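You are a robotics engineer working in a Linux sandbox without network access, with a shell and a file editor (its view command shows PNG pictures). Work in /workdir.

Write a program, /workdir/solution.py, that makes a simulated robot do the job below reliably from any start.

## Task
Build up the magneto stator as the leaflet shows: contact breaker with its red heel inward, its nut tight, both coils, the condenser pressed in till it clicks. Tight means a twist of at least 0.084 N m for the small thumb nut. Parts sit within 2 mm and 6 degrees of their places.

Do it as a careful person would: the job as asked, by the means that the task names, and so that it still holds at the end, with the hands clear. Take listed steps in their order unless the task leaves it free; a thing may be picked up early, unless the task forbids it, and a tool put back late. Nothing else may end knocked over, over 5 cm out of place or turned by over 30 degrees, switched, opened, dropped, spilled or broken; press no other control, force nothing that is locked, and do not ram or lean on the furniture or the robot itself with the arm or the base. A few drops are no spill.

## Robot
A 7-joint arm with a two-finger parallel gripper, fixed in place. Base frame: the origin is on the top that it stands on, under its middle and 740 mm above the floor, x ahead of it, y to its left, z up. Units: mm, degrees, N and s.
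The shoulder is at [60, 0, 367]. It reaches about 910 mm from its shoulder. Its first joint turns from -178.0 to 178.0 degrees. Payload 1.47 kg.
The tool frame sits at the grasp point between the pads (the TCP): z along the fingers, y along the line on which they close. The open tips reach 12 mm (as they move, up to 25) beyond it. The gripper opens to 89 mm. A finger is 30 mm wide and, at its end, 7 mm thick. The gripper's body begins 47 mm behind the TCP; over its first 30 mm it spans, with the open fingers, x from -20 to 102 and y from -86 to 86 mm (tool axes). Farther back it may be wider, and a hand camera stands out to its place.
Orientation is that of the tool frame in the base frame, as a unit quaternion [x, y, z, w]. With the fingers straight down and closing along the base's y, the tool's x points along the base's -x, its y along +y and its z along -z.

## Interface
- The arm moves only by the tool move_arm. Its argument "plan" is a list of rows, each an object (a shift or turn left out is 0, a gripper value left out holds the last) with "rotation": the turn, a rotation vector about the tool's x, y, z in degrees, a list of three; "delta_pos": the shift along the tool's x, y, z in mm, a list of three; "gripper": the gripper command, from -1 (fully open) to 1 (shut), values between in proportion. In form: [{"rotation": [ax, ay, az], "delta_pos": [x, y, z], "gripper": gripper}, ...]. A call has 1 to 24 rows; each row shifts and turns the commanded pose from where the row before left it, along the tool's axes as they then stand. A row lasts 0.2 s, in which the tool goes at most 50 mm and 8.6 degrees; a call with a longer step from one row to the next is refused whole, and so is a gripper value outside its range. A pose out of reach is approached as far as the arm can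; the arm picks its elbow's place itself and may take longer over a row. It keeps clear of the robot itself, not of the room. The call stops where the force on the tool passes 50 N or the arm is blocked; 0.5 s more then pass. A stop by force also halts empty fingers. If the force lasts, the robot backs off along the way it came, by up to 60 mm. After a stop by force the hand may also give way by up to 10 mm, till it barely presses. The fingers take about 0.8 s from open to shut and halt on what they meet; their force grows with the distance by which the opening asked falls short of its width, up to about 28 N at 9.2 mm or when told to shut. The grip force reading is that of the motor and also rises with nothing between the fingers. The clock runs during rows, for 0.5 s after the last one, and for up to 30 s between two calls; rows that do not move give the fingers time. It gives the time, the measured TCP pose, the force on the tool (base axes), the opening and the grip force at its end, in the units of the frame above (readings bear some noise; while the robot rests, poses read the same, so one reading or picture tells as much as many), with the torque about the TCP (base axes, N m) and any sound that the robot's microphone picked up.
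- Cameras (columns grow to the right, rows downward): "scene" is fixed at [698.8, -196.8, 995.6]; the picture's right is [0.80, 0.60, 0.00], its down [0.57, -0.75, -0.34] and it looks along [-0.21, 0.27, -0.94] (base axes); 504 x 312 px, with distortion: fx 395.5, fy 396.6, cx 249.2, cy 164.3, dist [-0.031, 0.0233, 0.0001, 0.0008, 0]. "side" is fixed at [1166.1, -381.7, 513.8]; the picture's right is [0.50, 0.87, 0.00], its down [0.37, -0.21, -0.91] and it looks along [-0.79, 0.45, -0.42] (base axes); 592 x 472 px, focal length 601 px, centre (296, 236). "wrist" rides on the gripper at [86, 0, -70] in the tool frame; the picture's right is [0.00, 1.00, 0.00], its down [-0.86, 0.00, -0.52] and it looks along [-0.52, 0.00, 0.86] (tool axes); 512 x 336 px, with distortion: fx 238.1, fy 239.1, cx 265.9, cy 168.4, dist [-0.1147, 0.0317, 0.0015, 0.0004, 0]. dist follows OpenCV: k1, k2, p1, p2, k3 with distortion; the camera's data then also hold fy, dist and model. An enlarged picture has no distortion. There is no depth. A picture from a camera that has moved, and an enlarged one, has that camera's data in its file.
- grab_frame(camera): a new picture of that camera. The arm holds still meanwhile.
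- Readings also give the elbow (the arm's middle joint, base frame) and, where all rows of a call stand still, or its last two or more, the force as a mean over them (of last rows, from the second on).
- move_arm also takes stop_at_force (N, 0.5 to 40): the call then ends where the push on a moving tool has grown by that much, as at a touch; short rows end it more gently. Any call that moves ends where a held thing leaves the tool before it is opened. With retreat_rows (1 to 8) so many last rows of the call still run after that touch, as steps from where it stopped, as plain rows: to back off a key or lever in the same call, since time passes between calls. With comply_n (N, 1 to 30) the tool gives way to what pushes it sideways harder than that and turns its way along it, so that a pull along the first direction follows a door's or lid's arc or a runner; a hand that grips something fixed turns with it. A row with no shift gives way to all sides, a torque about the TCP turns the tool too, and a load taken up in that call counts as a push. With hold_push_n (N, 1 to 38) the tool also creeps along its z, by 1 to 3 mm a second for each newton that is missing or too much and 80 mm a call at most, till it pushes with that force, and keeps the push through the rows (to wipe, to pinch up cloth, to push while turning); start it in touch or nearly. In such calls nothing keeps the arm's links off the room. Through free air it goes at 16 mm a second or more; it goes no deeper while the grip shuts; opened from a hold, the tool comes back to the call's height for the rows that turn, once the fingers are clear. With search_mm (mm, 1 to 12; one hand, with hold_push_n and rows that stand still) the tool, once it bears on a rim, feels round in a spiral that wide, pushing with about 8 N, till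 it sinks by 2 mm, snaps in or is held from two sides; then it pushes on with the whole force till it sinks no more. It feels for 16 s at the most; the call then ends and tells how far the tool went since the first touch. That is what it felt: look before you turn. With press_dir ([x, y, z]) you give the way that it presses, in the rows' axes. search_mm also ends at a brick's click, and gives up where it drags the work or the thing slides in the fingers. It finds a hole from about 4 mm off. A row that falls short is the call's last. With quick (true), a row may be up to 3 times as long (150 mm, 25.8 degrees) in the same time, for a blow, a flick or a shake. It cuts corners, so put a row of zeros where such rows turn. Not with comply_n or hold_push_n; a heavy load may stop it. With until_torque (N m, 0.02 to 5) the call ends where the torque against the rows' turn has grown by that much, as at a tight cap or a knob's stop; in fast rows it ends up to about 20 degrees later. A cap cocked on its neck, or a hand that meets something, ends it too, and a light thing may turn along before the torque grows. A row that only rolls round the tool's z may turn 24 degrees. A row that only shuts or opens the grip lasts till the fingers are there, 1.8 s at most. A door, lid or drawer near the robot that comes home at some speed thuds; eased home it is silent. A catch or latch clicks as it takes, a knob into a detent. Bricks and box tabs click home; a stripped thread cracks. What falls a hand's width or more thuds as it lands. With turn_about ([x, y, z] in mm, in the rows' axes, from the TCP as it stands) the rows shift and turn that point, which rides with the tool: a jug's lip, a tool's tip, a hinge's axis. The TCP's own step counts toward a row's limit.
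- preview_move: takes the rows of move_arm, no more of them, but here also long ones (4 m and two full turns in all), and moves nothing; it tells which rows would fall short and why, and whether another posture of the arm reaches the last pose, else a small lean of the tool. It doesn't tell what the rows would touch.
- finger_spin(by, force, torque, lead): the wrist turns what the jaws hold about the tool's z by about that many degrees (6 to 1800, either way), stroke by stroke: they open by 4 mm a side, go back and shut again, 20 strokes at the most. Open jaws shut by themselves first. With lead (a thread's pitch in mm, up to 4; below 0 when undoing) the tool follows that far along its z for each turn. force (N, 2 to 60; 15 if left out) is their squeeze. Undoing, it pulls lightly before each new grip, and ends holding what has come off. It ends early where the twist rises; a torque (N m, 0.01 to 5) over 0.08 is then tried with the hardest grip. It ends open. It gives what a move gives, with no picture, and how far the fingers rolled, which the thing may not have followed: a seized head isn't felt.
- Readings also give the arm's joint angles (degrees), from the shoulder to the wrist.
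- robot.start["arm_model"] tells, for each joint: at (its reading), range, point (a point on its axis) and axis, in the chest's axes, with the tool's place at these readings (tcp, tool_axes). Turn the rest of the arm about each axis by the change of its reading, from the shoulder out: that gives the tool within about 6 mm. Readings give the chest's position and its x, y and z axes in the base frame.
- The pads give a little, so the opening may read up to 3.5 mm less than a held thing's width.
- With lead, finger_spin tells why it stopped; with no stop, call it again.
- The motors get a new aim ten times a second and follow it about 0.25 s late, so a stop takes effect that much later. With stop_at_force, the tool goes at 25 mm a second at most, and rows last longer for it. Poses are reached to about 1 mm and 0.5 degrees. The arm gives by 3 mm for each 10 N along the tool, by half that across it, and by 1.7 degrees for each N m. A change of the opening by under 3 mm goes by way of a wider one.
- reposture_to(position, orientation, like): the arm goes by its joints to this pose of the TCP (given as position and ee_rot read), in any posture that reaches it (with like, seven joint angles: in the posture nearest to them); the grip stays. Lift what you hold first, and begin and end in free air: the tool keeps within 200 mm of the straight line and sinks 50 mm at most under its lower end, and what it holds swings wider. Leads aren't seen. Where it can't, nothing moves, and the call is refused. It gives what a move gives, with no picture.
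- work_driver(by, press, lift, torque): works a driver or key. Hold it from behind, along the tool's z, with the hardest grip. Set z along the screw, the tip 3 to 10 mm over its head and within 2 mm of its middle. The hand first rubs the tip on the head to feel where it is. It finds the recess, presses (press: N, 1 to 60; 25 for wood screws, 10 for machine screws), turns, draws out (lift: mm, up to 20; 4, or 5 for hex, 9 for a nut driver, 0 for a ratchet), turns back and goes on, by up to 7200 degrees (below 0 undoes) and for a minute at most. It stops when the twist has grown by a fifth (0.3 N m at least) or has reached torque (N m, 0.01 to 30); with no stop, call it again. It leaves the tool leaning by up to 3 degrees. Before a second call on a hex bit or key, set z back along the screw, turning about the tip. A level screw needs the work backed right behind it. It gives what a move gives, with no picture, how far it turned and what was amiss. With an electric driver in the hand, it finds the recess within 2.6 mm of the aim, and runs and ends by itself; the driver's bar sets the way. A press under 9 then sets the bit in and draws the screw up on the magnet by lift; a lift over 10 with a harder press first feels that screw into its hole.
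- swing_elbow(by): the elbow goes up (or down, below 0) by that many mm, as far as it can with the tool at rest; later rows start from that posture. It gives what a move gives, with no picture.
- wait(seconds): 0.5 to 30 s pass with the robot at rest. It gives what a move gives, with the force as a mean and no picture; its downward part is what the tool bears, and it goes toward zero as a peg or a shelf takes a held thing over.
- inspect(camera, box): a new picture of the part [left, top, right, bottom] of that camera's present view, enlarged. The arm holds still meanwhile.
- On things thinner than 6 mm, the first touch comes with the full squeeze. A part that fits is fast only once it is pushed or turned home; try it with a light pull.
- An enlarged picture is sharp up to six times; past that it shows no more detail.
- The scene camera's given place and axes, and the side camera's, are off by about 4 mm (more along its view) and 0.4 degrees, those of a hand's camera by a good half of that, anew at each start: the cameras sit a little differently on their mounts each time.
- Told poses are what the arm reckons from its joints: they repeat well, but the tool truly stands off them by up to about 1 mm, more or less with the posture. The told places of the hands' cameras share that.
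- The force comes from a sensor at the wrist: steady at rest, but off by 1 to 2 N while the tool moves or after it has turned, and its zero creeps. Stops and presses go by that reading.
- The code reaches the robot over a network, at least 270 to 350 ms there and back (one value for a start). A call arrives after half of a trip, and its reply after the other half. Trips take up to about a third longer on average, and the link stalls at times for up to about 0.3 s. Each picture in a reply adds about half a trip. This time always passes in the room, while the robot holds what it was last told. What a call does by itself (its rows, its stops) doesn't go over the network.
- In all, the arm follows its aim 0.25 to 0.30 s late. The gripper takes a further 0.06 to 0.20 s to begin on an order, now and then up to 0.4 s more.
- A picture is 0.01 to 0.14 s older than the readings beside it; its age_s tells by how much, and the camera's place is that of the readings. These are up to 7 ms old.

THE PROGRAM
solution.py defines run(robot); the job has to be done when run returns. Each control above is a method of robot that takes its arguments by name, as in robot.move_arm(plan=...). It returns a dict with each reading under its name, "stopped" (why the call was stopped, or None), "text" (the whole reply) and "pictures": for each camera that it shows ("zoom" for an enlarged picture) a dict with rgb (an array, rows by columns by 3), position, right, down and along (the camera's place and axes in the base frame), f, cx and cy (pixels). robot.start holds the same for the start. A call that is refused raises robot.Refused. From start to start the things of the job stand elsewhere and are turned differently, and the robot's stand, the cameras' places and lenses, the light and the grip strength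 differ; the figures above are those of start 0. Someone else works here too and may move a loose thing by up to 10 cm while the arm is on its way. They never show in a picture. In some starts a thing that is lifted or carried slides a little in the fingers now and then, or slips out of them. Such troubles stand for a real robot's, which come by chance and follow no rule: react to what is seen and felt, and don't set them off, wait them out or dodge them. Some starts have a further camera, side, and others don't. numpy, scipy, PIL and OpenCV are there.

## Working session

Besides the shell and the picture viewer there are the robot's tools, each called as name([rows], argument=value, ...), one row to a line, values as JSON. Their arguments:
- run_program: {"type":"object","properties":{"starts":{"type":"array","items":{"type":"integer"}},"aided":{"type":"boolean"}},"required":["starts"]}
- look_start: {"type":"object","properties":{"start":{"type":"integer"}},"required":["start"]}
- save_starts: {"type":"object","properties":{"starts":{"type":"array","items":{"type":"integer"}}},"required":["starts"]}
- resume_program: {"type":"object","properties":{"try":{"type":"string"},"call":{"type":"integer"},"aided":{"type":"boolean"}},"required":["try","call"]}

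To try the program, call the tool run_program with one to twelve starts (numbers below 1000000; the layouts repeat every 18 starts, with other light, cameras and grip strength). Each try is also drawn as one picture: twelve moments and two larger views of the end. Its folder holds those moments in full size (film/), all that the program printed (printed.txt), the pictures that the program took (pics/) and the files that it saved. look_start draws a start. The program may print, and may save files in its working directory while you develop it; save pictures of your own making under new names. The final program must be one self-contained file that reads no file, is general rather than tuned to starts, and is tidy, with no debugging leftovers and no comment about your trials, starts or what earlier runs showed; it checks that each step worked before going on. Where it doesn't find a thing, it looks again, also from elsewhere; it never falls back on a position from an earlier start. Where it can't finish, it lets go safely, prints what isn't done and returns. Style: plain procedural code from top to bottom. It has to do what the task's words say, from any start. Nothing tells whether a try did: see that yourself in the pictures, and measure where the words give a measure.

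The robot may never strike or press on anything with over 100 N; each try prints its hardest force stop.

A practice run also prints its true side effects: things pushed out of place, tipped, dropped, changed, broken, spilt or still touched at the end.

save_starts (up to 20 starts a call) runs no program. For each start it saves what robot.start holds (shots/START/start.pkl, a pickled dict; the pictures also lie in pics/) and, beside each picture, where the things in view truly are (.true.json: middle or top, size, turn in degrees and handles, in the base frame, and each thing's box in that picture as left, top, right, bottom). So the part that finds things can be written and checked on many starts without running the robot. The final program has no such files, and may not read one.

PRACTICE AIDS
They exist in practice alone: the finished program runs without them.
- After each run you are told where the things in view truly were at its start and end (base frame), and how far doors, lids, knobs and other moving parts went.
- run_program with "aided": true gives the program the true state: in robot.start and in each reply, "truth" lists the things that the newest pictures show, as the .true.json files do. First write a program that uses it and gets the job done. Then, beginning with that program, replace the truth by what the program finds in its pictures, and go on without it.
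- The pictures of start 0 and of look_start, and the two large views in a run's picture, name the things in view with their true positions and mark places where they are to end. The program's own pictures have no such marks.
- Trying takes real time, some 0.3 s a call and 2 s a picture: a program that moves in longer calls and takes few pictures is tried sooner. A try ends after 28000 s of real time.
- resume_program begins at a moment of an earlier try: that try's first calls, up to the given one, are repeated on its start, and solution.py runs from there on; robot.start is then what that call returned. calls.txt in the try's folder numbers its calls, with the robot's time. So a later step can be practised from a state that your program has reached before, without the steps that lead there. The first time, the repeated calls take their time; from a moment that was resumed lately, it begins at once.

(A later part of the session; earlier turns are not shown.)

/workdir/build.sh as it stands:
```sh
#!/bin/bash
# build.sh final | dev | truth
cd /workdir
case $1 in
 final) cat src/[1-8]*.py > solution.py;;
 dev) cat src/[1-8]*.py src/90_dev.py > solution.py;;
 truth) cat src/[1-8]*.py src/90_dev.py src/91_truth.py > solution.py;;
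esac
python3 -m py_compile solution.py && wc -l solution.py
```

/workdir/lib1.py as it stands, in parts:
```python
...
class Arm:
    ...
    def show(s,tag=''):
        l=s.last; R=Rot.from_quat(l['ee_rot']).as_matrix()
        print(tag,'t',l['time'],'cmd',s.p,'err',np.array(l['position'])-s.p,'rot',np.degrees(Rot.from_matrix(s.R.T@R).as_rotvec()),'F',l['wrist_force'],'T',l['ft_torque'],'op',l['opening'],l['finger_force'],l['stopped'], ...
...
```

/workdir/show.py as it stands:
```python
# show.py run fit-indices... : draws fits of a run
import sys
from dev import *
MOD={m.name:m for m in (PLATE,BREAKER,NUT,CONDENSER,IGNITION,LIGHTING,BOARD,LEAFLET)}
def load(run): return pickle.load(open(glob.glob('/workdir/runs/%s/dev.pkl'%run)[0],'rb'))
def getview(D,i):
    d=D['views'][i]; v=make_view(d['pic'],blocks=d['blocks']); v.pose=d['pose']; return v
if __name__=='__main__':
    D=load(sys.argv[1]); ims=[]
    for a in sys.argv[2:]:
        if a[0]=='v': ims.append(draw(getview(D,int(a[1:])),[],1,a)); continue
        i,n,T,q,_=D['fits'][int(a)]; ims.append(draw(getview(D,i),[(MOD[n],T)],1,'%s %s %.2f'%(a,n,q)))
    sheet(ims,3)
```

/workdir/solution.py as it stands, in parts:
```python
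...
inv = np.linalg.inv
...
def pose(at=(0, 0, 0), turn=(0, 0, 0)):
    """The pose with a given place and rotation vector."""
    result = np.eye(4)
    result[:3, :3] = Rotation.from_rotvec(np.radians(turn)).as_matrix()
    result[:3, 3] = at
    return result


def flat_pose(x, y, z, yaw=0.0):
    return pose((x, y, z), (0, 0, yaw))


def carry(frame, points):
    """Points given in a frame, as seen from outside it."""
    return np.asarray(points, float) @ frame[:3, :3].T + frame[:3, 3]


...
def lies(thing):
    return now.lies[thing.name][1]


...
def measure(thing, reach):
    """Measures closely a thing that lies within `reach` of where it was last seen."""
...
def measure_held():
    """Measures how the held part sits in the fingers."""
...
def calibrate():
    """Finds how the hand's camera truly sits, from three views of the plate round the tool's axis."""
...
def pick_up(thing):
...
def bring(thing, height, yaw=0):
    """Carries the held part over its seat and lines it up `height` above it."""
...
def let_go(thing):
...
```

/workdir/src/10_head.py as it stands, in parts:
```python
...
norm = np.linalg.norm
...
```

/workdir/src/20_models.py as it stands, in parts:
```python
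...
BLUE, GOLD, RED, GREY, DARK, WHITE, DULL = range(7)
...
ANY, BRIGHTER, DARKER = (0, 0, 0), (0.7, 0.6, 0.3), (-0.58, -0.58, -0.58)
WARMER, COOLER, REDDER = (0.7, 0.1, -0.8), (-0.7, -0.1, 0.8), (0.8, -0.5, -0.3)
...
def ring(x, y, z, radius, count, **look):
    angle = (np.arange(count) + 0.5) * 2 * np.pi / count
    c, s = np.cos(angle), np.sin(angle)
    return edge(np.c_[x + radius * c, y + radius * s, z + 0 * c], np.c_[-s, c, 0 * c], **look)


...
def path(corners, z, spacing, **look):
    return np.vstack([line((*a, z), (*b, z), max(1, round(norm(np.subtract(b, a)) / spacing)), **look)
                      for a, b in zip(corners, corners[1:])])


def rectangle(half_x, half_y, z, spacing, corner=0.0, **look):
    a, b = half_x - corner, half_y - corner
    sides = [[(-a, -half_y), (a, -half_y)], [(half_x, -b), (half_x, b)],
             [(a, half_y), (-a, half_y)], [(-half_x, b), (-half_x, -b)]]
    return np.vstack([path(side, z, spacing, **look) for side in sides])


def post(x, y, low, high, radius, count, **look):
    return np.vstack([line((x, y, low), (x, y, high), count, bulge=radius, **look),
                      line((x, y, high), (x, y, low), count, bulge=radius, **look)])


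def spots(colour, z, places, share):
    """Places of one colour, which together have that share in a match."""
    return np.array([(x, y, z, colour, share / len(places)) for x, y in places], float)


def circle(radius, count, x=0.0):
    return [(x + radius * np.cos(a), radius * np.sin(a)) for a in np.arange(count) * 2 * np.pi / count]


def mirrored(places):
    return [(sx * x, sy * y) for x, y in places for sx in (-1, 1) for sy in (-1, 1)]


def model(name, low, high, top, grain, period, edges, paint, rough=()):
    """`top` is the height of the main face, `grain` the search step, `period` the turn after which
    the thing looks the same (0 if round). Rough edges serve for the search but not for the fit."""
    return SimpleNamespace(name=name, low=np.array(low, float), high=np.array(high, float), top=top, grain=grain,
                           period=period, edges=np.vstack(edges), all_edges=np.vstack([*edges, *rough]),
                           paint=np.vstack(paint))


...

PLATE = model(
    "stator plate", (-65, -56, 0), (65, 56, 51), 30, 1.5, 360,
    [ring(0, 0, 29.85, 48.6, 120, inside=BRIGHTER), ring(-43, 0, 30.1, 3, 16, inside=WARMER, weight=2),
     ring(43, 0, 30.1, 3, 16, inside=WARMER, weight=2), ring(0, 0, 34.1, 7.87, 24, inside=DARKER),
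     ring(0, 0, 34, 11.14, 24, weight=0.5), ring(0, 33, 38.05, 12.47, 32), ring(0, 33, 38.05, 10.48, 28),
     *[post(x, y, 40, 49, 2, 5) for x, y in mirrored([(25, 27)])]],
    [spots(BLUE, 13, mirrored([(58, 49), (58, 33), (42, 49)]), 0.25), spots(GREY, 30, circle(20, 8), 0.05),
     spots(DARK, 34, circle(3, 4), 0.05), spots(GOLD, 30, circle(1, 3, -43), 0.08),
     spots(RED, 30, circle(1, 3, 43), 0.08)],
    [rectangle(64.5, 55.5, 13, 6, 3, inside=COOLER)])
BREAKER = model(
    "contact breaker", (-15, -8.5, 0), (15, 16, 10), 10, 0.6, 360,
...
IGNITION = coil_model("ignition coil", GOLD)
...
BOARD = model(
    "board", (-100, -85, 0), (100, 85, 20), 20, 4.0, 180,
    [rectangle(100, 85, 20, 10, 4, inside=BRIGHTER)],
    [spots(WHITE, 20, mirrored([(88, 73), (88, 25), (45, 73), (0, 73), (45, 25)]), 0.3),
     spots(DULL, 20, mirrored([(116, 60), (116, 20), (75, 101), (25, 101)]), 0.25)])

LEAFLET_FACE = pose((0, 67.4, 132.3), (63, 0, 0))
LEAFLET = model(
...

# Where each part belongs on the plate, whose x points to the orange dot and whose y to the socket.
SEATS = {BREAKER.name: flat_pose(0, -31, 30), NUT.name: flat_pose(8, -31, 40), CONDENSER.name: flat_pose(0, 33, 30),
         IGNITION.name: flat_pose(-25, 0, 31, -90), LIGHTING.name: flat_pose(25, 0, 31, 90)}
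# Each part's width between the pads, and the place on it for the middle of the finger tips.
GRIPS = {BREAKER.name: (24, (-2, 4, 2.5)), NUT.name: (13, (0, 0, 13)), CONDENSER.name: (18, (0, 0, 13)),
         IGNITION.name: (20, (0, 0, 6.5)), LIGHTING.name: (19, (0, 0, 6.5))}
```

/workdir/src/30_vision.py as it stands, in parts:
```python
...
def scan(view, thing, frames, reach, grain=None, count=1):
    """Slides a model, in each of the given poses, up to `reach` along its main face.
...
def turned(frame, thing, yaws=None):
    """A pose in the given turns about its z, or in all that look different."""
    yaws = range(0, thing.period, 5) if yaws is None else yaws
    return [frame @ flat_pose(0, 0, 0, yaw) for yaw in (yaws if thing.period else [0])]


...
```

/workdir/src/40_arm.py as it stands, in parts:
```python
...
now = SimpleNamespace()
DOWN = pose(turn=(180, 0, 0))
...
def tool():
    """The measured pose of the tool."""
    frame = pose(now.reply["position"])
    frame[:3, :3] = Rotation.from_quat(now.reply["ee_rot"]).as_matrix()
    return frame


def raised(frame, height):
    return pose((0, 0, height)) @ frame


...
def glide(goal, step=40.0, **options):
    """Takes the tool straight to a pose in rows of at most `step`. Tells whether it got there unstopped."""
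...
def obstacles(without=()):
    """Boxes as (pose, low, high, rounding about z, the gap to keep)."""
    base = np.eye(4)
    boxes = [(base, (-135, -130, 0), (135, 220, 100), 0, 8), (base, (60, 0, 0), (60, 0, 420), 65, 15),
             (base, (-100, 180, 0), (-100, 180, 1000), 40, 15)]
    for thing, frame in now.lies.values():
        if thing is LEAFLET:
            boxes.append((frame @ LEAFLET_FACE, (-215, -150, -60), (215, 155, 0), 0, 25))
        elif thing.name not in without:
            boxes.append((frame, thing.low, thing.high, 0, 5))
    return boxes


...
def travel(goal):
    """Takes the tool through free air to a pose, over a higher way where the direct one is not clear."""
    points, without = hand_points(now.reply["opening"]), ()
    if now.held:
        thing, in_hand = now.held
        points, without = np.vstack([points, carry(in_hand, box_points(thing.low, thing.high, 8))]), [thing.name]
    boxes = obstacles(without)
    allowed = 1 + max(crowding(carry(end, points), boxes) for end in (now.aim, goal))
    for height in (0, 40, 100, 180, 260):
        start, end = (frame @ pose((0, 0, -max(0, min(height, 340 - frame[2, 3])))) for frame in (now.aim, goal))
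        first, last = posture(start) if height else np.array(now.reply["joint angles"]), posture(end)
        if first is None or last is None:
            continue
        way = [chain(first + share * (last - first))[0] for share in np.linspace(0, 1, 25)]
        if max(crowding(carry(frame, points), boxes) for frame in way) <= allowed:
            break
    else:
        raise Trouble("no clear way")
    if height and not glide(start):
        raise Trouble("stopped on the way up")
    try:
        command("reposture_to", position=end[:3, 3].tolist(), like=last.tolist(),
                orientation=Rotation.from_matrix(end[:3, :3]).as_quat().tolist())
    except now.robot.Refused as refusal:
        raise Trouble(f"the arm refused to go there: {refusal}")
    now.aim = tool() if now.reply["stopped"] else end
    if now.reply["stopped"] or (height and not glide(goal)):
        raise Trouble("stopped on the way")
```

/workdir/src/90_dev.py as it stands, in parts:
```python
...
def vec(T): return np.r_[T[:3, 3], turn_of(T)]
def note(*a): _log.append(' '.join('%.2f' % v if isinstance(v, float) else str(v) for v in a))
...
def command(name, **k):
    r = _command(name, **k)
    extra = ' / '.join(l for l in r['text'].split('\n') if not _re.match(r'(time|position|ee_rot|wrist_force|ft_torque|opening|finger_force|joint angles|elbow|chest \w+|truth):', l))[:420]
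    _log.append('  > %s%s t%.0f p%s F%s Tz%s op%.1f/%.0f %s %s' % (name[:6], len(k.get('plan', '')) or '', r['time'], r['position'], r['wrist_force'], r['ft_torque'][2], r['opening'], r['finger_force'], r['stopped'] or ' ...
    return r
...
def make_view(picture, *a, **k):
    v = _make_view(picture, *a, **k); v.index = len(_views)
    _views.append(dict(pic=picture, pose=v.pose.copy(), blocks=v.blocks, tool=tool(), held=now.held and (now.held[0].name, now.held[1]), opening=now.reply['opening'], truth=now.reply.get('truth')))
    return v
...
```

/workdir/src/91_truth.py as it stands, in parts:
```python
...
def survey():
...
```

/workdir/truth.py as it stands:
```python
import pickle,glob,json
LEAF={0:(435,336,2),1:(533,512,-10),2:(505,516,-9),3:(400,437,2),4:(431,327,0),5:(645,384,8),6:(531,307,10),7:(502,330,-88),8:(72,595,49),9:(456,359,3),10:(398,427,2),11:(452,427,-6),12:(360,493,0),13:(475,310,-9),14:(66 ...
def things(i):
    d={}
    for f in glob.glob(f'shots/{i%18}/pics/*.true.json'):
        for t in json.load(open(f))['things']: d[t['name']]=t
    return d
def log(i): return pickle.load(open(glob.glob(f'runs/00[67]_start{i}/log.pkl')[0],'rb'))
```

View /workdir/runs/008_start4/film.png

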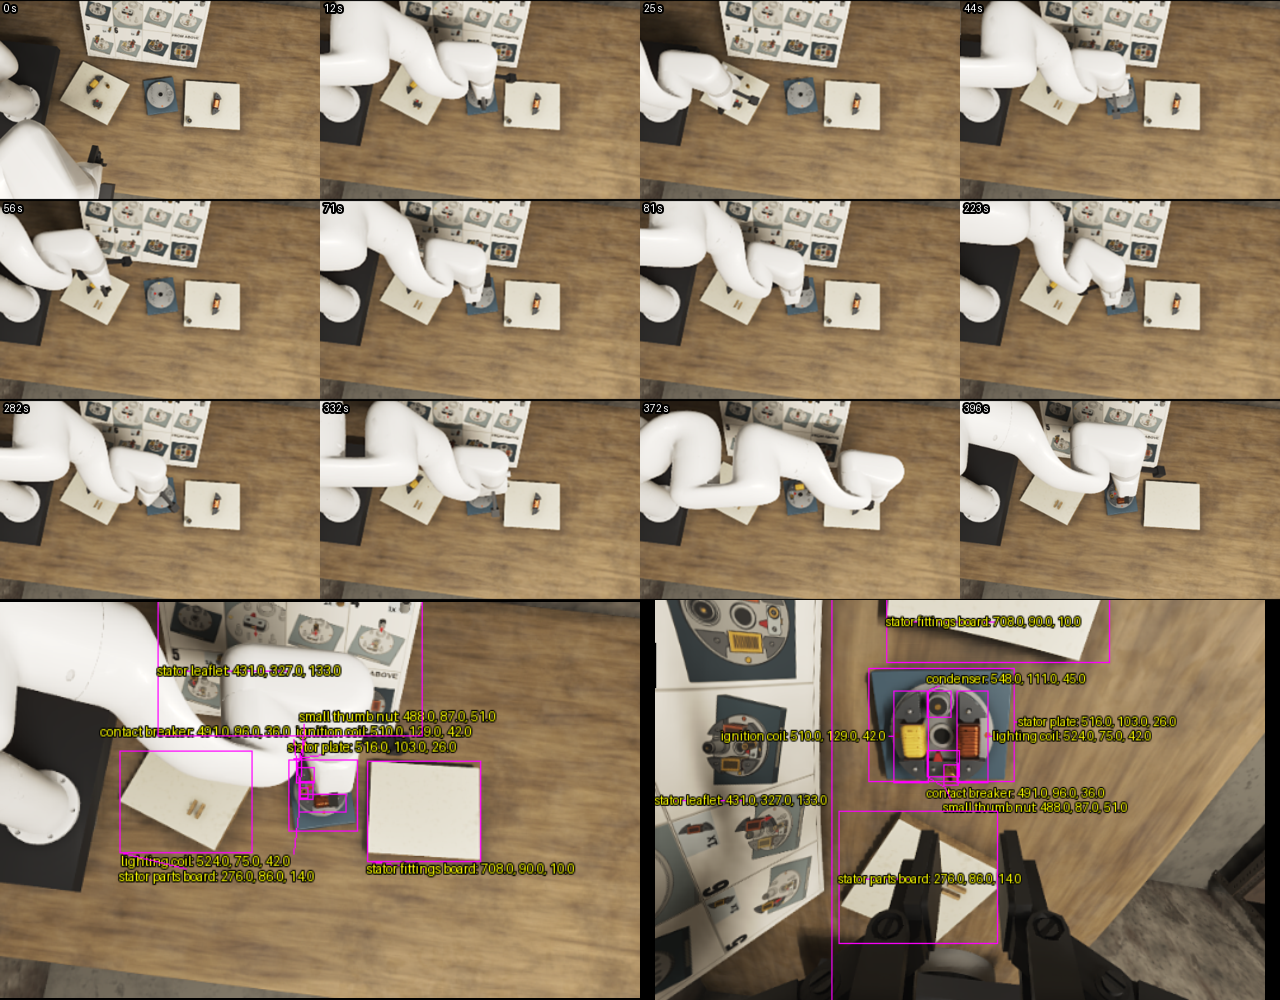

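```bash
cd /workdir && sed -i 's/|truth):/|truth|joints allow.*|mean force|stopped.*):/' src/90_dev.py && grep -v '# fit' runs/008_start4/dev.txt | sed 's/joints allow.*//' | cut -c1-130 | tail -n +151 | grep -v '^h ' | tail -42; grep '# fit' runs/008_start4/dev.txt | awk '{printf "%s:%s ",$3,$6}'; python3 - <<'E'
import pickle
L=pickle.load(open('/workdir/runs/004_start0/log.pkl','rb')); print(L[0]['keys'].keys())
E
python3 show.py 008_start4 6 9 10 14 15 16 17 21 23 28 29 36
```

```text
  > move_a5 t355 p[510.5, 127.1, 78.8] F[-0.1, 0.5, -0.7] Tz0.01 op20.0/28  
held ignition coil 0.67 0.87 [-0.64  0.32  0.21 -0.13  0.09  0.11]
measure stator plate 0.44 0.85 [ 0.01  0.07  0.12 -0.12  0.16 -0.14]
off [ 0.29  0.87  0.64  0.19  0.09 -0.16]
  > move_a1 t357 p[510.5, 127.0, 79.0] F[-0.2, 0.4, -0.7] Tz0.01 op20.0/28  
off [ 0.26  0.97  0.44  0.19  0.09 -0.16]
  > move_a5 t359 p[510.0, 127.5, 74.8] F[-1.1, -1.3, 1.3] Tz-0.02 op20.0/28  
  > move_a4 t361 p[509.7, 127.2, 74.0] F[-0.2, -0.9, -1.4] Tz0.01 op20.0/28 stopped in row 4: the force on the tool changed by as 
  > move_a3 t363 p[510.0, 127.5, 74.1] F[-0.1, -0.2, -0.3] Tz-0.01 op26.4/0  mean force: [-0.06, -0.14, -0.48] / 
  > move_a3 t364 p[509.6, 127.4, 119.5] F[0.0, 0.1, -0.2] Tz-0.01 op26.4/0  
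measure ignition coil 0.71 0.67 [ 0.31  0.84 -0.22  0.02  0.12  0.09]
grip lighting coil 0.86 0.00 [  7.87  60.41   0.    70.92  -0.    48.68 -77.14]
  > move_a3 t367 p[509.7, 127.5, 119.2] F[0.0, -0.1, -0.2] Tz-0.01 op68.9/0  mean force: [-0.01, 0.05, -0.22] / 
  > repost t370 p[719.3, 91.9, 109.4] F[0.1, -0.9, -0.2] Tz0.02 op68.9/0  
measure lighting coil 0.67 0.81 [ 0.26 -1.16 -0.65  0.   -0.39 -0.38]
  > move_a3 t372 p[719.1, 91.8, 109.4] F[-0.2, -1.0, 0.0] Tz-0.01 op30.8/0  mean force: [-0.2, -1.03, -0.15] / 
  > move_a1 t373 p[722.6, 92.5, 74.8] F[0.6, -0.8, 1.3] Tz0.0 op30.8/0  
  > move_a4 t375 p[720.3, 92.0, 51.3] F[-0.2, -0.1, -0.2] Tz0.0 op30.8/0  
  > move_a3 t376 p[720.1, 92.0, 50.8] F[0.0, 0.1, -0.1] Tz0.01 op20.0/28  mean force: [0.0, -0.06, -0.15] / 
held lighting coil 0.83 0.83 [ 0.35 -0.91 -0.12  0.13 -0.58 -0.31]
  > move_a4 t379 p[719.8, 91.5, 108.3] F[0.0, -0.1, -1.1] Tz-0.01 op20.0/28  
held lighting coil 0.82 0.78 [-0.11 -0.37  0.46  0.08  0.23  0.2 ]
  > repost t382 p[523.8, 80.7, 111.5] F[-0.1, 0.8, -1.2] Tz0.0 op20.0/28  
held lighting coil 0.80 0.88 [ 2.26  0.76  0.33  0.32 -0.59 -0.2 ]
measure stator plate 0.34 0.86 [0.57 0.56 0.44 0.33 0.02 0.75]
  > move_a4 t384 p[523.5, 79.2, 79.8] F[0.2, 0.9, -1.0] Tz0.01 op20.0/28  
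held lighting coil 0.82 0.81 [-0.41 -0.39  0.11  0.17 -0.02 -0.  ]
measure stator plate 0.25 0.82 [ 0.18  0.28  0.25  0.29 -0.03 -0.11]
off [-0.34  0.21  0.2   0.21  0.16  0.11]
  > move_a1 t387 p[524.1, 79.9, 79.4] F[0.2, 0.9, -1.1] Tz-0.01 op20.0/28  
off [ 0.43 -0.31  0.58  0.21  0.16  0.11]
  > move_a5 t389 p[523.6, 79.6, 75.9] F[-1.5, -0.4, 1.7] Tz-0.01 op20.0/28  
  > move_a4 t390 p[523.1, 79.4, 75.4] F[-0.9, -0.4, 0.3] Tz0.0 op20.0/28 stopped in row 4: the force on the tool changed by as muc
  > move_a3 t392 p[523.2, 79.4, 75.4] F[0.1, 0.0, 0.0] Tz0.0 op25.3/0  mean force: [-0.05, 0.05, -0.1] / 
  > move_a3 t394 p[523.7, 79.6, 120.6] F[0.2, 0.2, -0.4] Tz0.0 op25.3/0  
measure lighting coil 0.70 0.42 [-0.07  1.5   0.48  0.08  0.41 -2.56]
  > move_a3 t396 p[524.4, 79.5, 220.4] F[0.3, -0.3, 0.0] Tz-0.01 op25.3/0  
cpu 7.6
0:stator 1:stator 2:stator 3:contact 4:contact 5:contact 6:contact 7:stator 8:contact 9:stator 10:contact 11:thumb 12:thumb 13:thumb 14:thumb 15:stator 16:thumb 17:stator 18:thumb 19:thumb 20:thumb 21:thumb 22:thumb 23:thumb 24:condenser 25:condenser 26:condenser 27:condenser 28:stator 29:condenser 30:stator 31:condenser 32:condenser 33:ignition 34:ignition 35:ignition 36:ignition 37:stator 38:ignition 39:stator 40:ignition 41:lighting 42:lighting 43:lighting 44:lighting 45:stator 46:lighting 47:stator 48:lighting dict_keys(['stopped', 'text', '5.62 times; it has an f, cx and cy of its own', 'truth'])
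```

View /workdir/my/a.png

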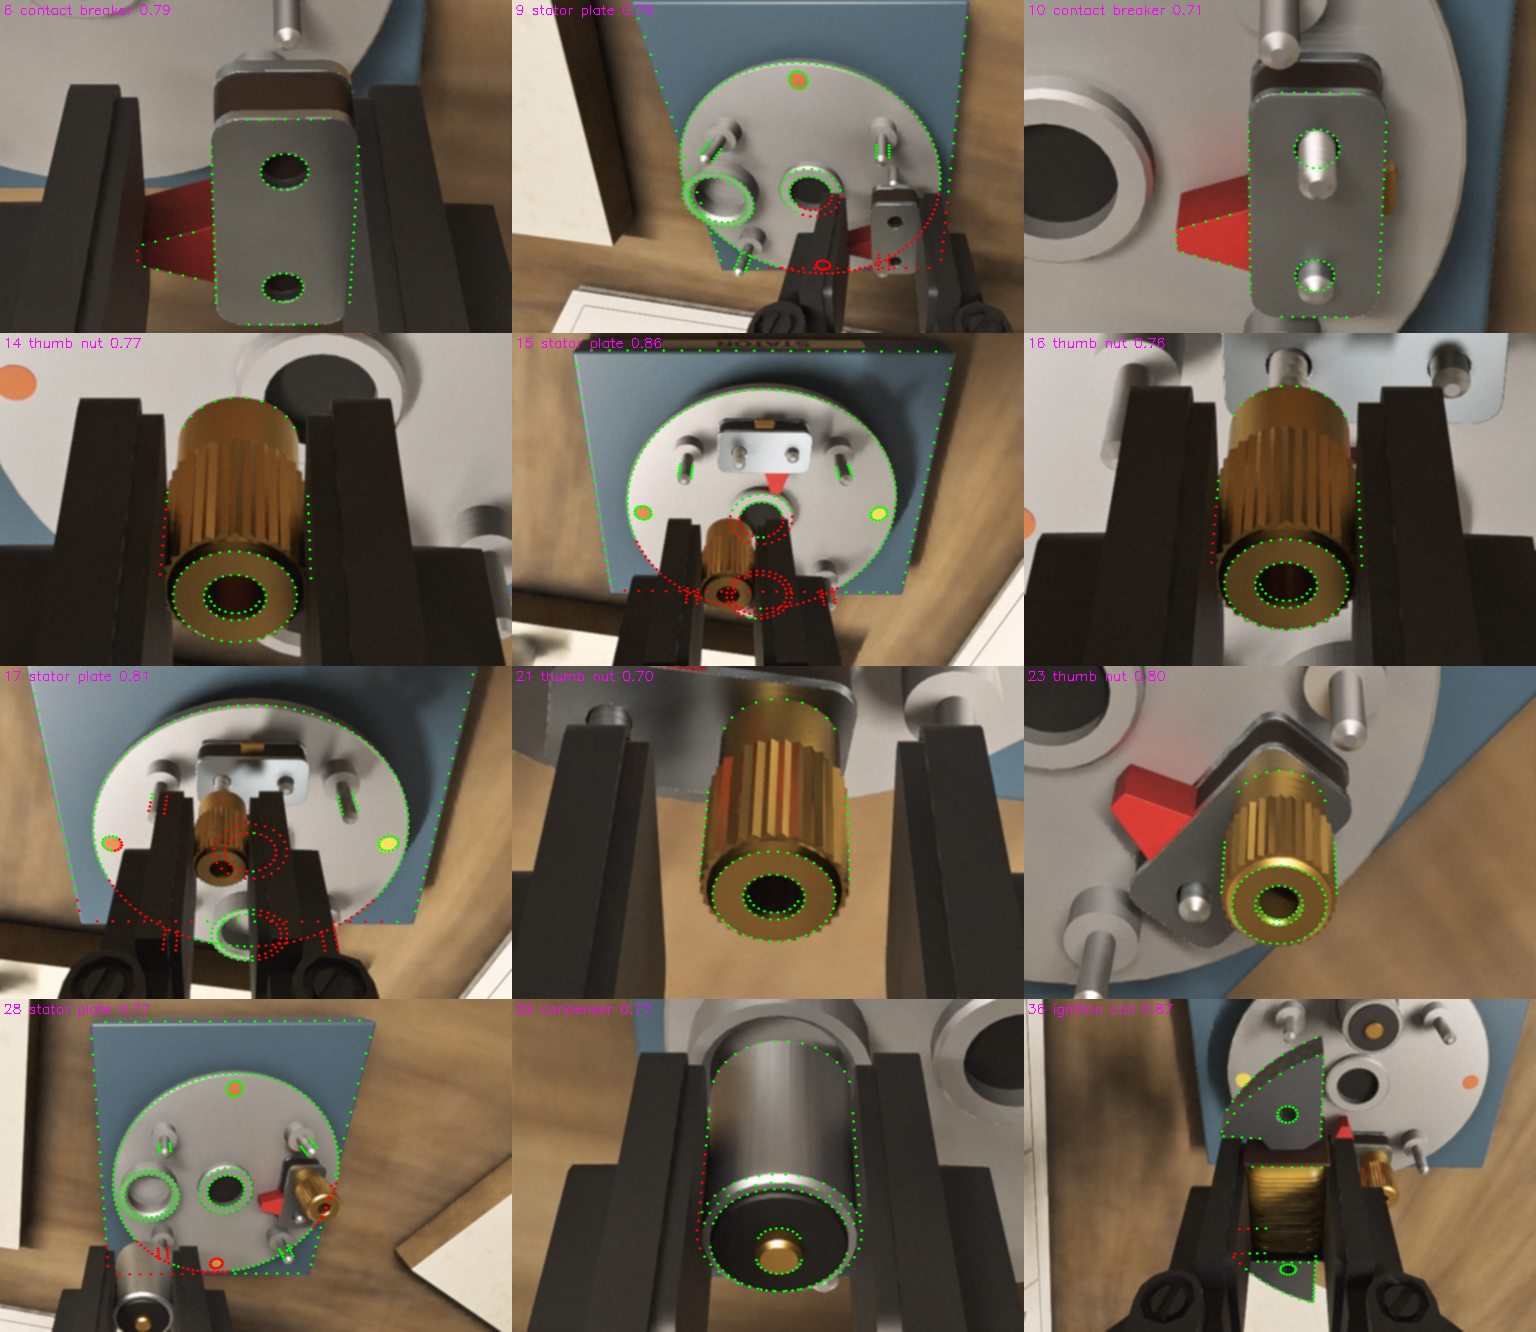

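```bash
cd /workdir
python3 - <<'E'
import re
s=open('/workdir/src/20_models.py').read()
a=s.index('PLATE = model('); b=s.index('BREAKER = model(')
s=s[:a]+'''PLATE = model(
    "stator plate", (-65, -56, 0), (65, 56, 52), 31, 1.5, 360,
    [ring(0, 0, 30.85, 48.6, 120, inside=BRIGHTER), ring(-43, 0, 31.1, 3, 16, inside=WARMER, weight=2),
     ring(43, 0, 31.1, 3, 16, inside=WARMER, weight=2), ring(0, 0, 35.1, 7.87, 24, inside=DARKER),
     ring(0, 0, 35, 11.14, 24, weight=0.5), ring(0, 33, 39.05, 12.47, 32), ring(0, 33, 39.05, 10.48, 28),
     *[post(x, y, 41, 50, 2, 5) for x, y in mirrored([(25, 27)])]],
    [spots(BLUE, 14, mirrored([(58, 49), (58, 33), (42, 49)]), 0.25), spots(GREY, 31, circle(20, 8), 0.05),
     spots(DARK, 35, circle(3, 4), 0.05), spots(GOLD, 31, circle(1, 3, -43), 0.08),
     spots(RED, 31, circle(1, 3, 43), 0.08)],
    [rectangle(64.5, 55.5, 14, 6, 3, inside=COOLER)])
'''+s[b:]
s=s.replace("flat_pose(0, -31, 30)","flat_pose(0, -31, 31)").replace("flat_pose(8, -31, 40)","flat_pose(8, -31, 41)").replace("flat_pose(0, 33, 30)","flat_pose(0, 33, 31)").replace("flat_pose(-25, 0, 31, -90)","flat_pose(-25, 0, 32, -90)").replace("flat_pose(25, 0, 31, 90)","flat_pose(25, 0, 32, 90)")
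s=s.replace("LIGHTING.name: (19,","LIGHTING.name: (20,")
open('/workdir/src/20_models.py','w').write(s)
s=open('/workdir/src/40_arm.py').read()
s=s.replace('''    now.aim = tool() if now.reply["stopped"] else end
    if now.reply["stopped"] or (height and not glide(goal)):''','''    stopped = now.reply["stopped"]
    command("wait", seconds=0.5)
    now.aim = tool() if stopped else end
    if stopped or (height and not glide(goal)):''')
open('/workdir/src/40_arm.py','w').write(s)
E
cat > src/95_exp.py <<'E'
def _run(robot):
    now.__dict__.clear()
    now.robot, now.reply, now.arm = robot, robot.start, robot.start["arm_model"]
    now.chest = pose(robot.start["chest position"])
    now.shoulder = carry(now.chest, now.arm["point"][0])
    now.aim, now.held, now.done, now.lies, now.mount = tool(), None, [], {}, np.eye(4)
    now.lens = make_view(robot.start["pictures"]["wrist"])
    now.camera = inv(tool()) @ now.lens.pose
    survey()
    glide(raised(now.aim, max(0, 340 - now.aim[2, 3])))
    travel(flat_pose(*lies(PLATE)[:2, 3], 340, 0) @ DOWN)
    survey()
    calibrate()
    coil=IGNITION
    pick_up(coil)
    goal = bring(coil, 19)
    def err():
        e=inv(lies(PLATE) @ SEATS[coil.name]) @ tool() @ now.held[1]; return vec(e)
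    def F(): return (lies(PLATE) @ SEATS[coil.name])[:3,:3].T@np.array(now.reply['wrist_force'])
    def align(off):
        bias=np.zeros(3)
        glide(goal(20)); measure_held(); measure(PLATE,5)
        sh=(lies(PLATE) @ SEATS[coil.name])[:3,:3]@np.r_[off,0]
        for h in (19,18,17,16,15.5):
            glide(pose(bias+sh)@goal(h),1,stop_at_force=8); e=(pose(sh)@goal(h))[:3,3]-tool()[:3,3]; bias[:2]+=e[:2]*.8
            note('AL',h,err(),F())
        return bias+sh
    for off in ((0,0),(0,.8),(.8,0)):
        b=align(off)
        for h in np.arange(14.5,4,-1):
            ok=glide(pose(b)@goal(h),.5,stop_at_force=15); note('ST',h,err(),F(),ok)
            if F()[2]>14 or not ok: break
        measure_held()
    b=align((0,.8))
    ok=glide(pose(b)@goal(2),.5,stop_at_force=12,comply_n=1.5); note('COMPLY',err(),F(),ok); now.aim=tool(); measure_held()
    glide(raised(now.aim,18),3)
    b=align((1.2,1.2))
    command('move_arm',plan=[{}]*4,hold_push_n=8,search_mm=3); note('SEARCH',err(),F()); now.aim=tool(); measure_held()
    let_go(coil)
E
cat src/[1-8]*.py src/90_dev.py src/91_truth.py src/95_exp.py > solution.py
```

```text
(no output)
```

run_program(starts=[4], aided=true)

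```text
start 4: the program ran to its end; ended at 224 s after 119 calls; force stops 0; side effects: none; picture: runs/009_start4/film.png
truly, at the start (base frame, mm): stator plate middle [517.0, 103.0, 26.0], turned -76.0 degrees; ignition coil middle [269.0, 117.0, 30.0], turned 148.0 degrees; lighting coil middle [722.0, 91.0, 30.0], turned -5.0 degrees; contact breaker middle [297.0, 44.0, 32.0], turned -12.0 degrees; small thumb nut middle [322.0, 112.0, 31.0], turned -20.0 degrees; condenser middle [628.0, 18.0, 34.0], turned 131.0 degrees
truly, at the end (base frame, mm): stator plate middle [469.0, 41.0, 26.0], turned -74.0 degrees; ignition coil middle [530.0, 80.0, 10.0], turned 16.0 degrees; lighting coil middle [722.0, 91.0, 30.0], turned -5.0 degrees; contact breaker middle [297.0, 44.0, 32.0], turned -12.0 degrees; small thumb nut middle [322.0, 112.0, 31.0], turned -20.0 degrees; condenser middle [628.0, 18.0, 34.0], turned 131.0 degrees; stator fittings board middle [708.0, 90.0, 10.0], turned 3.0 degrees; stator leaflet middle [431.0, 327.0, 133.0], turned 0.0 degrees; stator parts board middle [276.0, 87.0, 14.0], turned -20.0 degrees
```

```bash
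cd /workdir; grep -v '# fit' runs/009_start4/dev.txt | grep -v '  > .*/[0-9]*  $' | cut -c1-230
```

```text
mount [-4.36 -1.91 -1.09  0.09 -0.47 -0.16] 55.05
grip ignition coil 0.33 0.00 [ 28.58  11.03   0.   172.34   0.    -3.36 -29.43]
measure ignition coil 0.84 0.94 [-1.72 -5.85 -1.06  0.02  0.55 -0.29]
held ignition coil 0.69 0.89 [ 0.05 -5.09 -0.49 -0.17  0.41  0.04]
held ignition coil 0.68 0.92 [ 0.03 -0.18  0.08  0.4  -0.16 -0.07]
held ignition coil 0.57 0.92 [-0.18 -2.4   0.89  0.17  0.38  0.03]
measure stator plate 0.17 0.19 [  11.2     2.3     0.03    0.1    -0.03 -121.94]
  > move_a21 t50 p[499.9, 77.3, 91.3] F[-0.4, -4.9, -0.8] Tz-0.01 op20.0/28  out of reach, approached as far as the arm can: row 15 (row 15: joint 7 at its end (1 is at the shoulder); short by 2.0 mm and 4.0 degrees)
held ignition coil 0.67 0.88 [ 1.63  0.85 -0.39  0.08 -0.18  0.08]
measure stator plate 0.06 0.09 [-8.73 -7.99  0.2  -0.09  0.07 19.97]
off [ -2.85  20.32  -9.04  -0.05  -0.06 -18.95]
off [-17.61  15.78 -10.02  -0.08  -0.16 -38.84]
held ignition coil 0.63 0.78 [-0.28 -0.08 -0.14 -0.19  0.26 -0.09]
measure stator plate 0.17 0.18 [  3.77   7.45  -0.01   0.14  -0.08 -23.32]
AL 19 [16.4  14.9  29.39  0.19 -0.03 40.87] [ 0.74 -0.36 -1.1 ]
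AL 18 [16.18  0.1  28.46  0.19 -0.03 40.87] [ 0.07  0.3  -0.6 ]
AL 17 [ 7.74 -5.59 26.7   0.19 -0.03 40.87] [ 0.41  0.02 -1.  ]
AL 16 [-0.48 -1.07 27.66  0.79  0.15 41.97] [-0.02 -0.09 -0.7 ]
AL 15.50 [ 0.82  2.96 26.7   0.79  0.15 41.97] [ 0.08 -0.11 -0.9 ]
ST 14.50 [ 3.13  3.68 25.91  0.79  0.15 41.97] [-0.24 -0.14 -0.8 ] True
ST 13.50 [ 3.08  3.91 24.41  0.79  0.15 41.97] [ 0.02  0.1  -0.8 ] True
ST 12.50 [ 3.16  3.79 24.21  0.79  0.15 41.97] [-0.04 -0.19 -1.1 ] True
ST 11.50 [ 3.28  3.88 23.01  0.79  0.15 41.97] [ 0.1  -0.01 -0.8 ] True
ST 10.50 [ 3.04  3.73 22.41  0.79  0.15 41.97] [ 0.12  0.08 -0.9 ] True
ST 9.50 [ 3.3   3.99 21.01  0.79  0.15 41.97] [ 0.    0.01 -0.9 ] True
ST 8.50 [ 3.28  3.9  20.71  0.79  0.15 41.97] [ 0.12  0.08 -0.9 ] True
ST 7.50 [ 3.42  4.09 18.71  0.79  0.15 41.97] [-0.12 -0.07 -0.8 ] True
ST 6.50 [ 3.42  4.09 18.51  0.79  0.15 41.97] [-0.12 -0.07 -0.6 ] True
ST 5.50 [ 3.57  4.22 18.51  0.86  0.06 41.97] [-0.07 -0.32  2.6 ] True
ST 4.50 [ 3.58  4.31 18.51  0.86  0.06 41.86] [-0.84 -1.5   4.89] True
held ignition coil 0.70 0.93 [ 0.21  0.07 -0.17  0.19 -0.14  0.06]
held ignition coil 0.67 0.87 [ 0.9   0.04 -0.15 -0.09 -0.4   0.24]
measure stator plate 0.08 0.12 [-2.92 -7.26  0.2  -0.    0.01 21.44]
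AL 19 [20.45 21.45 30.62  0.77 -0.47 42.08] [-0.46  0.57 -1.  ]
AL 18 [18.94  2.11 28.37  0.67 -0.53 42.08] [ 0.03 -0.13 -0.7 ]
AL 17 [ 9.78 -5.21 26.68  0.67 -0.53 42.08] [ 0.28  0.06 -1.  ]
AL 16 [ 1.75 -2.44 25.77  0.67 -0.53 42.08] [-0.19 -0.1  -0.7 ]
AL 15.50 [-0.88  1.88 25.3   0.67 -0.53 42.08] [ 0.08 -0.41 -0.9 ]
ST 14.50 [ 0.89  6.47 25.24  0.67 -0.53 42.08] [ 0.06  0.09 -0.7 ] True
ST 13.50 [ 0.64  6.28 24.44  0.67 -0.53 42.08] [ 0.    0.01 -0.9 ] True
ST 12.50 [ 1.06  6.02 22.44  0.67 -0.53 42.08] [ 0.17 -0.1  -0.9 ] True
ST 11.50 [ 1.01  5.94 22.14  0.67 -0.53 42.08] [-0.08  0.06 -0.8 ] True
ST 10.50 [ 1.07  6.03 20.84  0.67 -0.53 42.08] [-0.08  0.06 -1.  ] True
ST 9.50 [ 1.02  5.95 20.34  0.67 -0.53 42.08] [ 0.28  0.06 -0.8 ] True
ST 8.50 [ 0.83  6.22 18.34  0.67 -0.53 42.08] [ 0.09 -0.05 -0.8 ] True
ST 7.50 [ 0.78  6.14 18.04  0.67 -0.53 42.08] [-0.19 -0.1  -0.9 ] True
ST 6.50 [ 0.84  6.35 17.82  0.77 -0.47 42.08] [-0.34 -0.52  2.39] True
ST 5.50 [ 0.84  6.35 17.82  0.77 -0.47 42.08] [-1.3  -1.23  4.99] True
ST 4.50 [ 0.98  6.38 17.83  0.77 -0.47 42.08] [-1.92 -1.79  7.08] True
held ignition coil 0.60 0.75 [-0.07 -0.36 -0.18 -0.57 -0.21 -0.4 ]
held ignition coil 0.61 0.72 [-0.23  0.18  0.12 -0.06  0.31  0.07]
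measure stator plate 0.16 0.19 [  5.47   5.68  -0.16   0.05  -0.05 -21.02]
AL 19 [14.71 17.17 29.86  0.78 -0.05 41.76] [ 0.86 -0.29 -0.7 ]
AL 18 [16.51  1.79 27.54  0.78 -0.05 41.76] [ 0.02  0.11 -1.  ]
AL 17 [ 8.85 -3.82 26.58  0.78 -0.05 41.76] [ 0.08 -0.11 -0.9 ]
AL 16 [ 3.31 -2.95 26.08  0.78 -0.05 41.76] [ 0.2  -0.04 -0.9 ]
AL 15.50 [ 0.16  2.08 25.81  0.78 -0.05 41.76] [-0.17  0.15 -1.1 ]
ST 14.50 [ 1.56  3.72 24.83  0.78 -0.05 41.76] [-0.17  0.15 -0.8 ] True
ST 13.50 [ 2.59  4.62 23.94  0.78 -0.05 41.76] [ 0.15 -0.23 -0.9 ] True
ST 12.50 [ 2.47  4.55 22.64  0.78 -0.05 41.76] [-0.19  0.05 -1.  ] True
ST 11.50 [ 2.47  4.56 22.34  0.78 -0.05 41.76] [-0.05  0.22 -0.8 ] True
ST 10.50 [ 2.76  4.5  20.74  0.78 -0.05 41.76] [ 0.02  0.1  -0.9 ] True
ST 9.50 [ 1.77  4.63 20.24  0.78 -0.05 41.76] [-0.1   0.03 -0.9 ] True
ST 8.50 [ 1.99  4.7  18.74  0.78 -0.05 41.76] [ 0.05  0.2  -1.  ] True
ST 7.50 [ 1.99  4.7  18.34  0.78 -0.05 41.76] [ 0.    0.01 -0.8 ] True
ST 6.50 [ 2.29  4.78 18.15  0.76 -0.22 41.76] [-0.34 -0.15  2.3 ] True
ST 5.50 [ 2.29  4.78 18.05  0.76 -0.22 41.76] [-0.97 -1.56  5.09] True
ST 4.50 [ 2.33  4.83 18.05  0.83 -0.31 41.76] [-0.54 -0.13  6.1 ] True
held ignition coil 0.68 0.93 [-0.39  0.44  0.05  0.38  0.08  0.12]
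held ignition coil 0.69 0.92 [ 0.62 -0.12 -0.39  0.17 -0.19  0.13]
measure stator plate 0.07 0.17 [-1.39  2.07 -0.22  0.16 -0.17 -0.36]
AL 19 [14.45 15.7  29.4   0.87 -0.11 42.01] [-0.07  0.13 -1.1 ]
AL 18 [15.02  3.07 27.95  0.56  0.09 42.01] [-0.12 -0.07 -0.9 ]
AL 17 [ 8.1  -3.16 26.89  0.56  0.09 42.01] [ 0.48  0.31 -1.  ]
AL 16 [ 1.38 -2.31 26.38  0.47  0.02 41.87] [-0.19  0.05 -0.7 ]
AL 15.50 [-2.19  3.36 26.08  0.63  0.   42.48] [ 0.08 -0.11 -0.9 ]
COMPLY [ 1.63  6.73 18.22  0.54 -0.07 42.48] [-0.52 -0.92  2.79] True
held ignition coil 0.71 0.94 [-0.41  0.12  0.19  0.11  0.14 -0.21]
  > move_a8 t180 p[479.2, 87.0, 98.9] F[0.1, -0.1, -1.0] Tz-0.01 op20.0/28  out of reach, approached as far as the arm can: row 1 (row 1: joint 7 at its end (1 is at the shoulder); short by 2.0 mm and 5.0 degrees)
held ignition coil 0.70 0.88 [ 0.43  0.16  0.06 -0.03 -0.21  0.18]
measure stator plate 0.06 0.09 [  9.57  -3.43  -0.16   0.08  -0.02 140.21]
AL 19 [34.1  22.31 35.4  -0.31 -0.51 41.69] [ 1.65  0.28 -1.  ]
AL 18 [26.46 -2.86 35.8  -0.31 -0.51 41.69] [ 0.27 -0.09 -0.8 ]
AL 17 [10.42 -9.31 33.35 -0.31 -0.51 41.69] [-0.18 -0.1  -0.7 ]
AL 16 [-0.73 -3.58 32.2  -0.31 -0.51 41.69] [ 0.18 -0.36 -1.  ]
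AL 15.50 [-2.29  4.5  31.94 -0.31 -0.51 41.69] [ 0.04  0.58 -0.7 ]
  > move_a4 t220 p[524.0, 73.7, 56.1] F[-0.2, 0.7, 0.9] Tz0.01 op20.0/28 stopped in row 4: it sank and bears again, or is held from two sides; the commanded pose is now the measured one the tool went since the first touch: [6.3, 2
SEARCH [ 3.81 -0.84 -7.4  -0.22  0.55 43.81] [0.53 0.5  0.9 ]
held ignition coil 0.64 0.84 [-3.05 -1.28  0.34 -0.25  0.11  0.04]
measure ignition coil 0.22 0.12 [-3.82 -3.99 -0.05 -0.02  0.05 58.03]
cpu 3.3
```

```bash
cd /workdir && python3 - <<'E'
s=open('src/20_models.py').read()
a=s.index('LEAFLET_FACE'); b=s.index('\n# Where each part belongs')
s=s[:a]+'''
# The leaflet leans back from its lower edge, which runs along x. Only its lower row of pictures is modelled.
LEAFLET_FACE = pose(turn=(61, 0, 0))
LEAFLET = model(
    "leaflet", (-210, 0, 0), (210, 193, 265), 0, 6.0, 360,
    [path([(-210, 90), (-210, 0), (210, 0), (210, 90)], 0, 10, inside=BRIGHTER)],
    [spots(WHITE, 0, [(x, 10) for x in range(-190, 191, 38)] + [(x, 118) for x in (-155, -55, 45)], 0.25),
     spots(DULL, 0, [(x, -22) for x in range(-190, 191, 38)], 0.1), spots(GREY, 0, [(-150, 60), (-50, 60)], 0.1),
     spots(DARK, 0, [(20, 62), (75, 55), (118, 40), (185, 40), (118, 95), (185, 95)], 0.15)])
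for table in (LEAFLET.all_edges[:, :3], LEAFLET.all_edges[:, 3:6], LEAFLET.paint[:, :3]):
    table[:] = carry(LEAFLET_FACE, table)
'''+s[b:]
open('src/20_models.py','w').write(s)
s=open('src/40_arm.py').read()
s=s.replace("(-215, -150, -60), (215, 155, 0)","(-215, 0, -60), (215, 305, 0)")
open('src/40_arm.py','w').write(s)
E
cat > t3.py <<'E'
exec(open('dev.py').read())
def aim_point(v,z=20):
    e,a=v.pose[:3,3],v.pose[:3,2]; return e+a*(z-e[2])/a[2]
for i in range(18):
    L=log(i); TH=things(i); out=[]
    v=make_view(L[0]['start']['pictures']['scene']); c=aim_point(v); F=flat_pose(c[0],c[1],0); t0=time.time()
    P=np.array(TH['stator plate']['centre'][:2])
    r=scan(v,PLATE,turned(F,PLATE,range(0,180,10)),600,4,3); out.append('P '+' '.join('%.2f/%.0f'%(s,norm(T[:2,3]-P)) for s,T in r))
    B=[np.array(TH[n]['centre'][:2]) for n in ('contact breaker','condenser')]
    r=scan(v,BOARD,turned(F,BOARD),600,5,4); out.append('B '+' '.join('%.2f/%.0f'%(s,min(norm(T[:2,3]-b) for b in B)) for s,T in r))
    x,y,a=LEAF[i]; TL=flat_pose(x,y,0,a)@flat_pose(0,-96,0)
    r=scan(v,LEAFLET,turned(flat_pose(*P,0),LEAFLET,range(0,360,4)),450,None,2); o='L'
    for s,T in r:
        s2,T2=scan(v,LEAFLET,turned(T,LEAFLET,range(-6,7,2)),50,4)[0]; d=vec(inv(TL)@T2); o+=' %.2f>%.2f(%.0f %.0f %.0f)'%(s,s2,d[0],d[1],d[5])
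    print(i,' | '.join(out),'|',o,'%.1fs'%(time.time()-t0))
E
python3 t3.py
```

```text
0 P 0.60/8 0.27/328 0.27/295 | B 0.96/88 0.92/40 0.66/422 0.63/259 | L 0.90>0.99(10 -4 0) 0.70>0.68(-409 -454 140) 0.5s
1 P 0.58/6 0.27/302 0.25/637 | B 0.96/55 0.95/62 0.66/159 0.59/387 | L 0.84>0.92(1 7 -0) 0.63>0.63(-381 -176 -156) 0.4s
2 P 0.64/4 0.31/330 0.24/292 | B 0.94/36 0.93/53 0.70/347 0.65/262 | L 0.92>0.98(-4 11 -1) 0.70>0.65(225 142 85) 0.4s
3 P 0.61/8 0.38/294 0.33/442 | B 0.93/56 0.91/53 0.63/337 0.62/221 | L 0.95>0.98(-9 8 0) 0.69>0.67(208 199 90) 0.4s
4 P 0.59/5 0.27/197 0.23/202 | B 0.99/48 0.97/108 0.64/269 0.59/301 | L 0.98>0.99(-2 5 0) 0.64>0.59(-288 -320 122) 0.4s
5 P 0.38/11 0.35/750 0.32/684 | B 0.86/68 0.85/49 0.70/327 0.62/235 | L 0.95>0.98(-5 -5 0) 0.64>0.63(-303 -169 -2) 0.4s
6 P 0.57/10 0.23/252 0.23/307 | B 0.92/121 0.90/45 0.66/291 0.62/412 | L 0.89>0.98(10 5 0) 0.70>0.75(140 248 -180) 0.4s
7 P 0.58/11 0.31/723 0.27/370 | B 0.97/57 0.88/76 0.75/353 0.69/529 | L 0.79>0.82(-2 7 -2) 0.75>0.70(-215 196 -92) 0.3s
8 P 0.55/8 0.37/767 0.36/767 | B 0.93/80 0.85/57 0.62/281 0.61/520 | L 0.85>0.91(-1 9 -1) 0.67>0.72(-408 -331 35) 0.4s
9 P 0.60/13 0.33/213 0.28/445 | B 0.96/45 0.96/93 0.69/251 0.69/214 | L 0.98>0.99(9 6 -1) 0.71>0.66(230 206 85) 0.4s
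10 P 0.57/10 0.28/281 0.24/250 | B 0.99/99 0.84/44 0.66/458 0.64/313 | L 0.93>0.98(-11 -4 0) 0.72>0.72(206 185 90) 0.4s
11 P 0.59/4 0.31/216 0.30/574 | B 0.98/78 0.94/45 0.66/281 0.65/424 | L 0.96>0.98(6 3 -2) 0.76>0.73(239 194 82) 0.4s
12 P 0.37/2 0.29/346 0.27/344 | B 0.82/46 0.69/97 0.65/246 0.64/231 | L 0.91>0.93(-3 4 -2) 0.73>0.64(-238 117 -78) 0.4s
13 P 0.60/16 0.29/377 0.23/135 | B 0.98/65 0.95/84 0.65/304 0.61/174 | L 0.71>0.64(-7 17 -83) 0.66>0.62(-75 -222 15) 0.4s
14 P 0.50/8 0.28/214 0.26/374 | B 0.97/30 0.95/47 0.68/284 0.65/249 | L 0.92>0.98(12 6 -1) 0.69>0.68(199 -285 -17) 0.4s
15 P 0.63/11 0.29/125 0.28/172 | B 0.96/81 0.95/40 0.68/249 0.63/258 | L 0.97>0.98(6 -9 -1) 0.63>0.63(-315 -211 93) 0.4s
16 P 0.60/15 0.27/550 0.24/450 | B 0.96/85 0.93/35 0.53/339 0.52/283 | L 0.81>0.93(14 -8 -0) 0.63>0.67(-397 -467 176) 0.4s
17 P 0.62/2 0.27/265 0.26/629 | B 0.97/85 0.96/41 0.70/307 0.68/262 | L 0.95>0.99(-4 -1 -0) 0.70>0.71(-251 -115 -178) 0.4s
```

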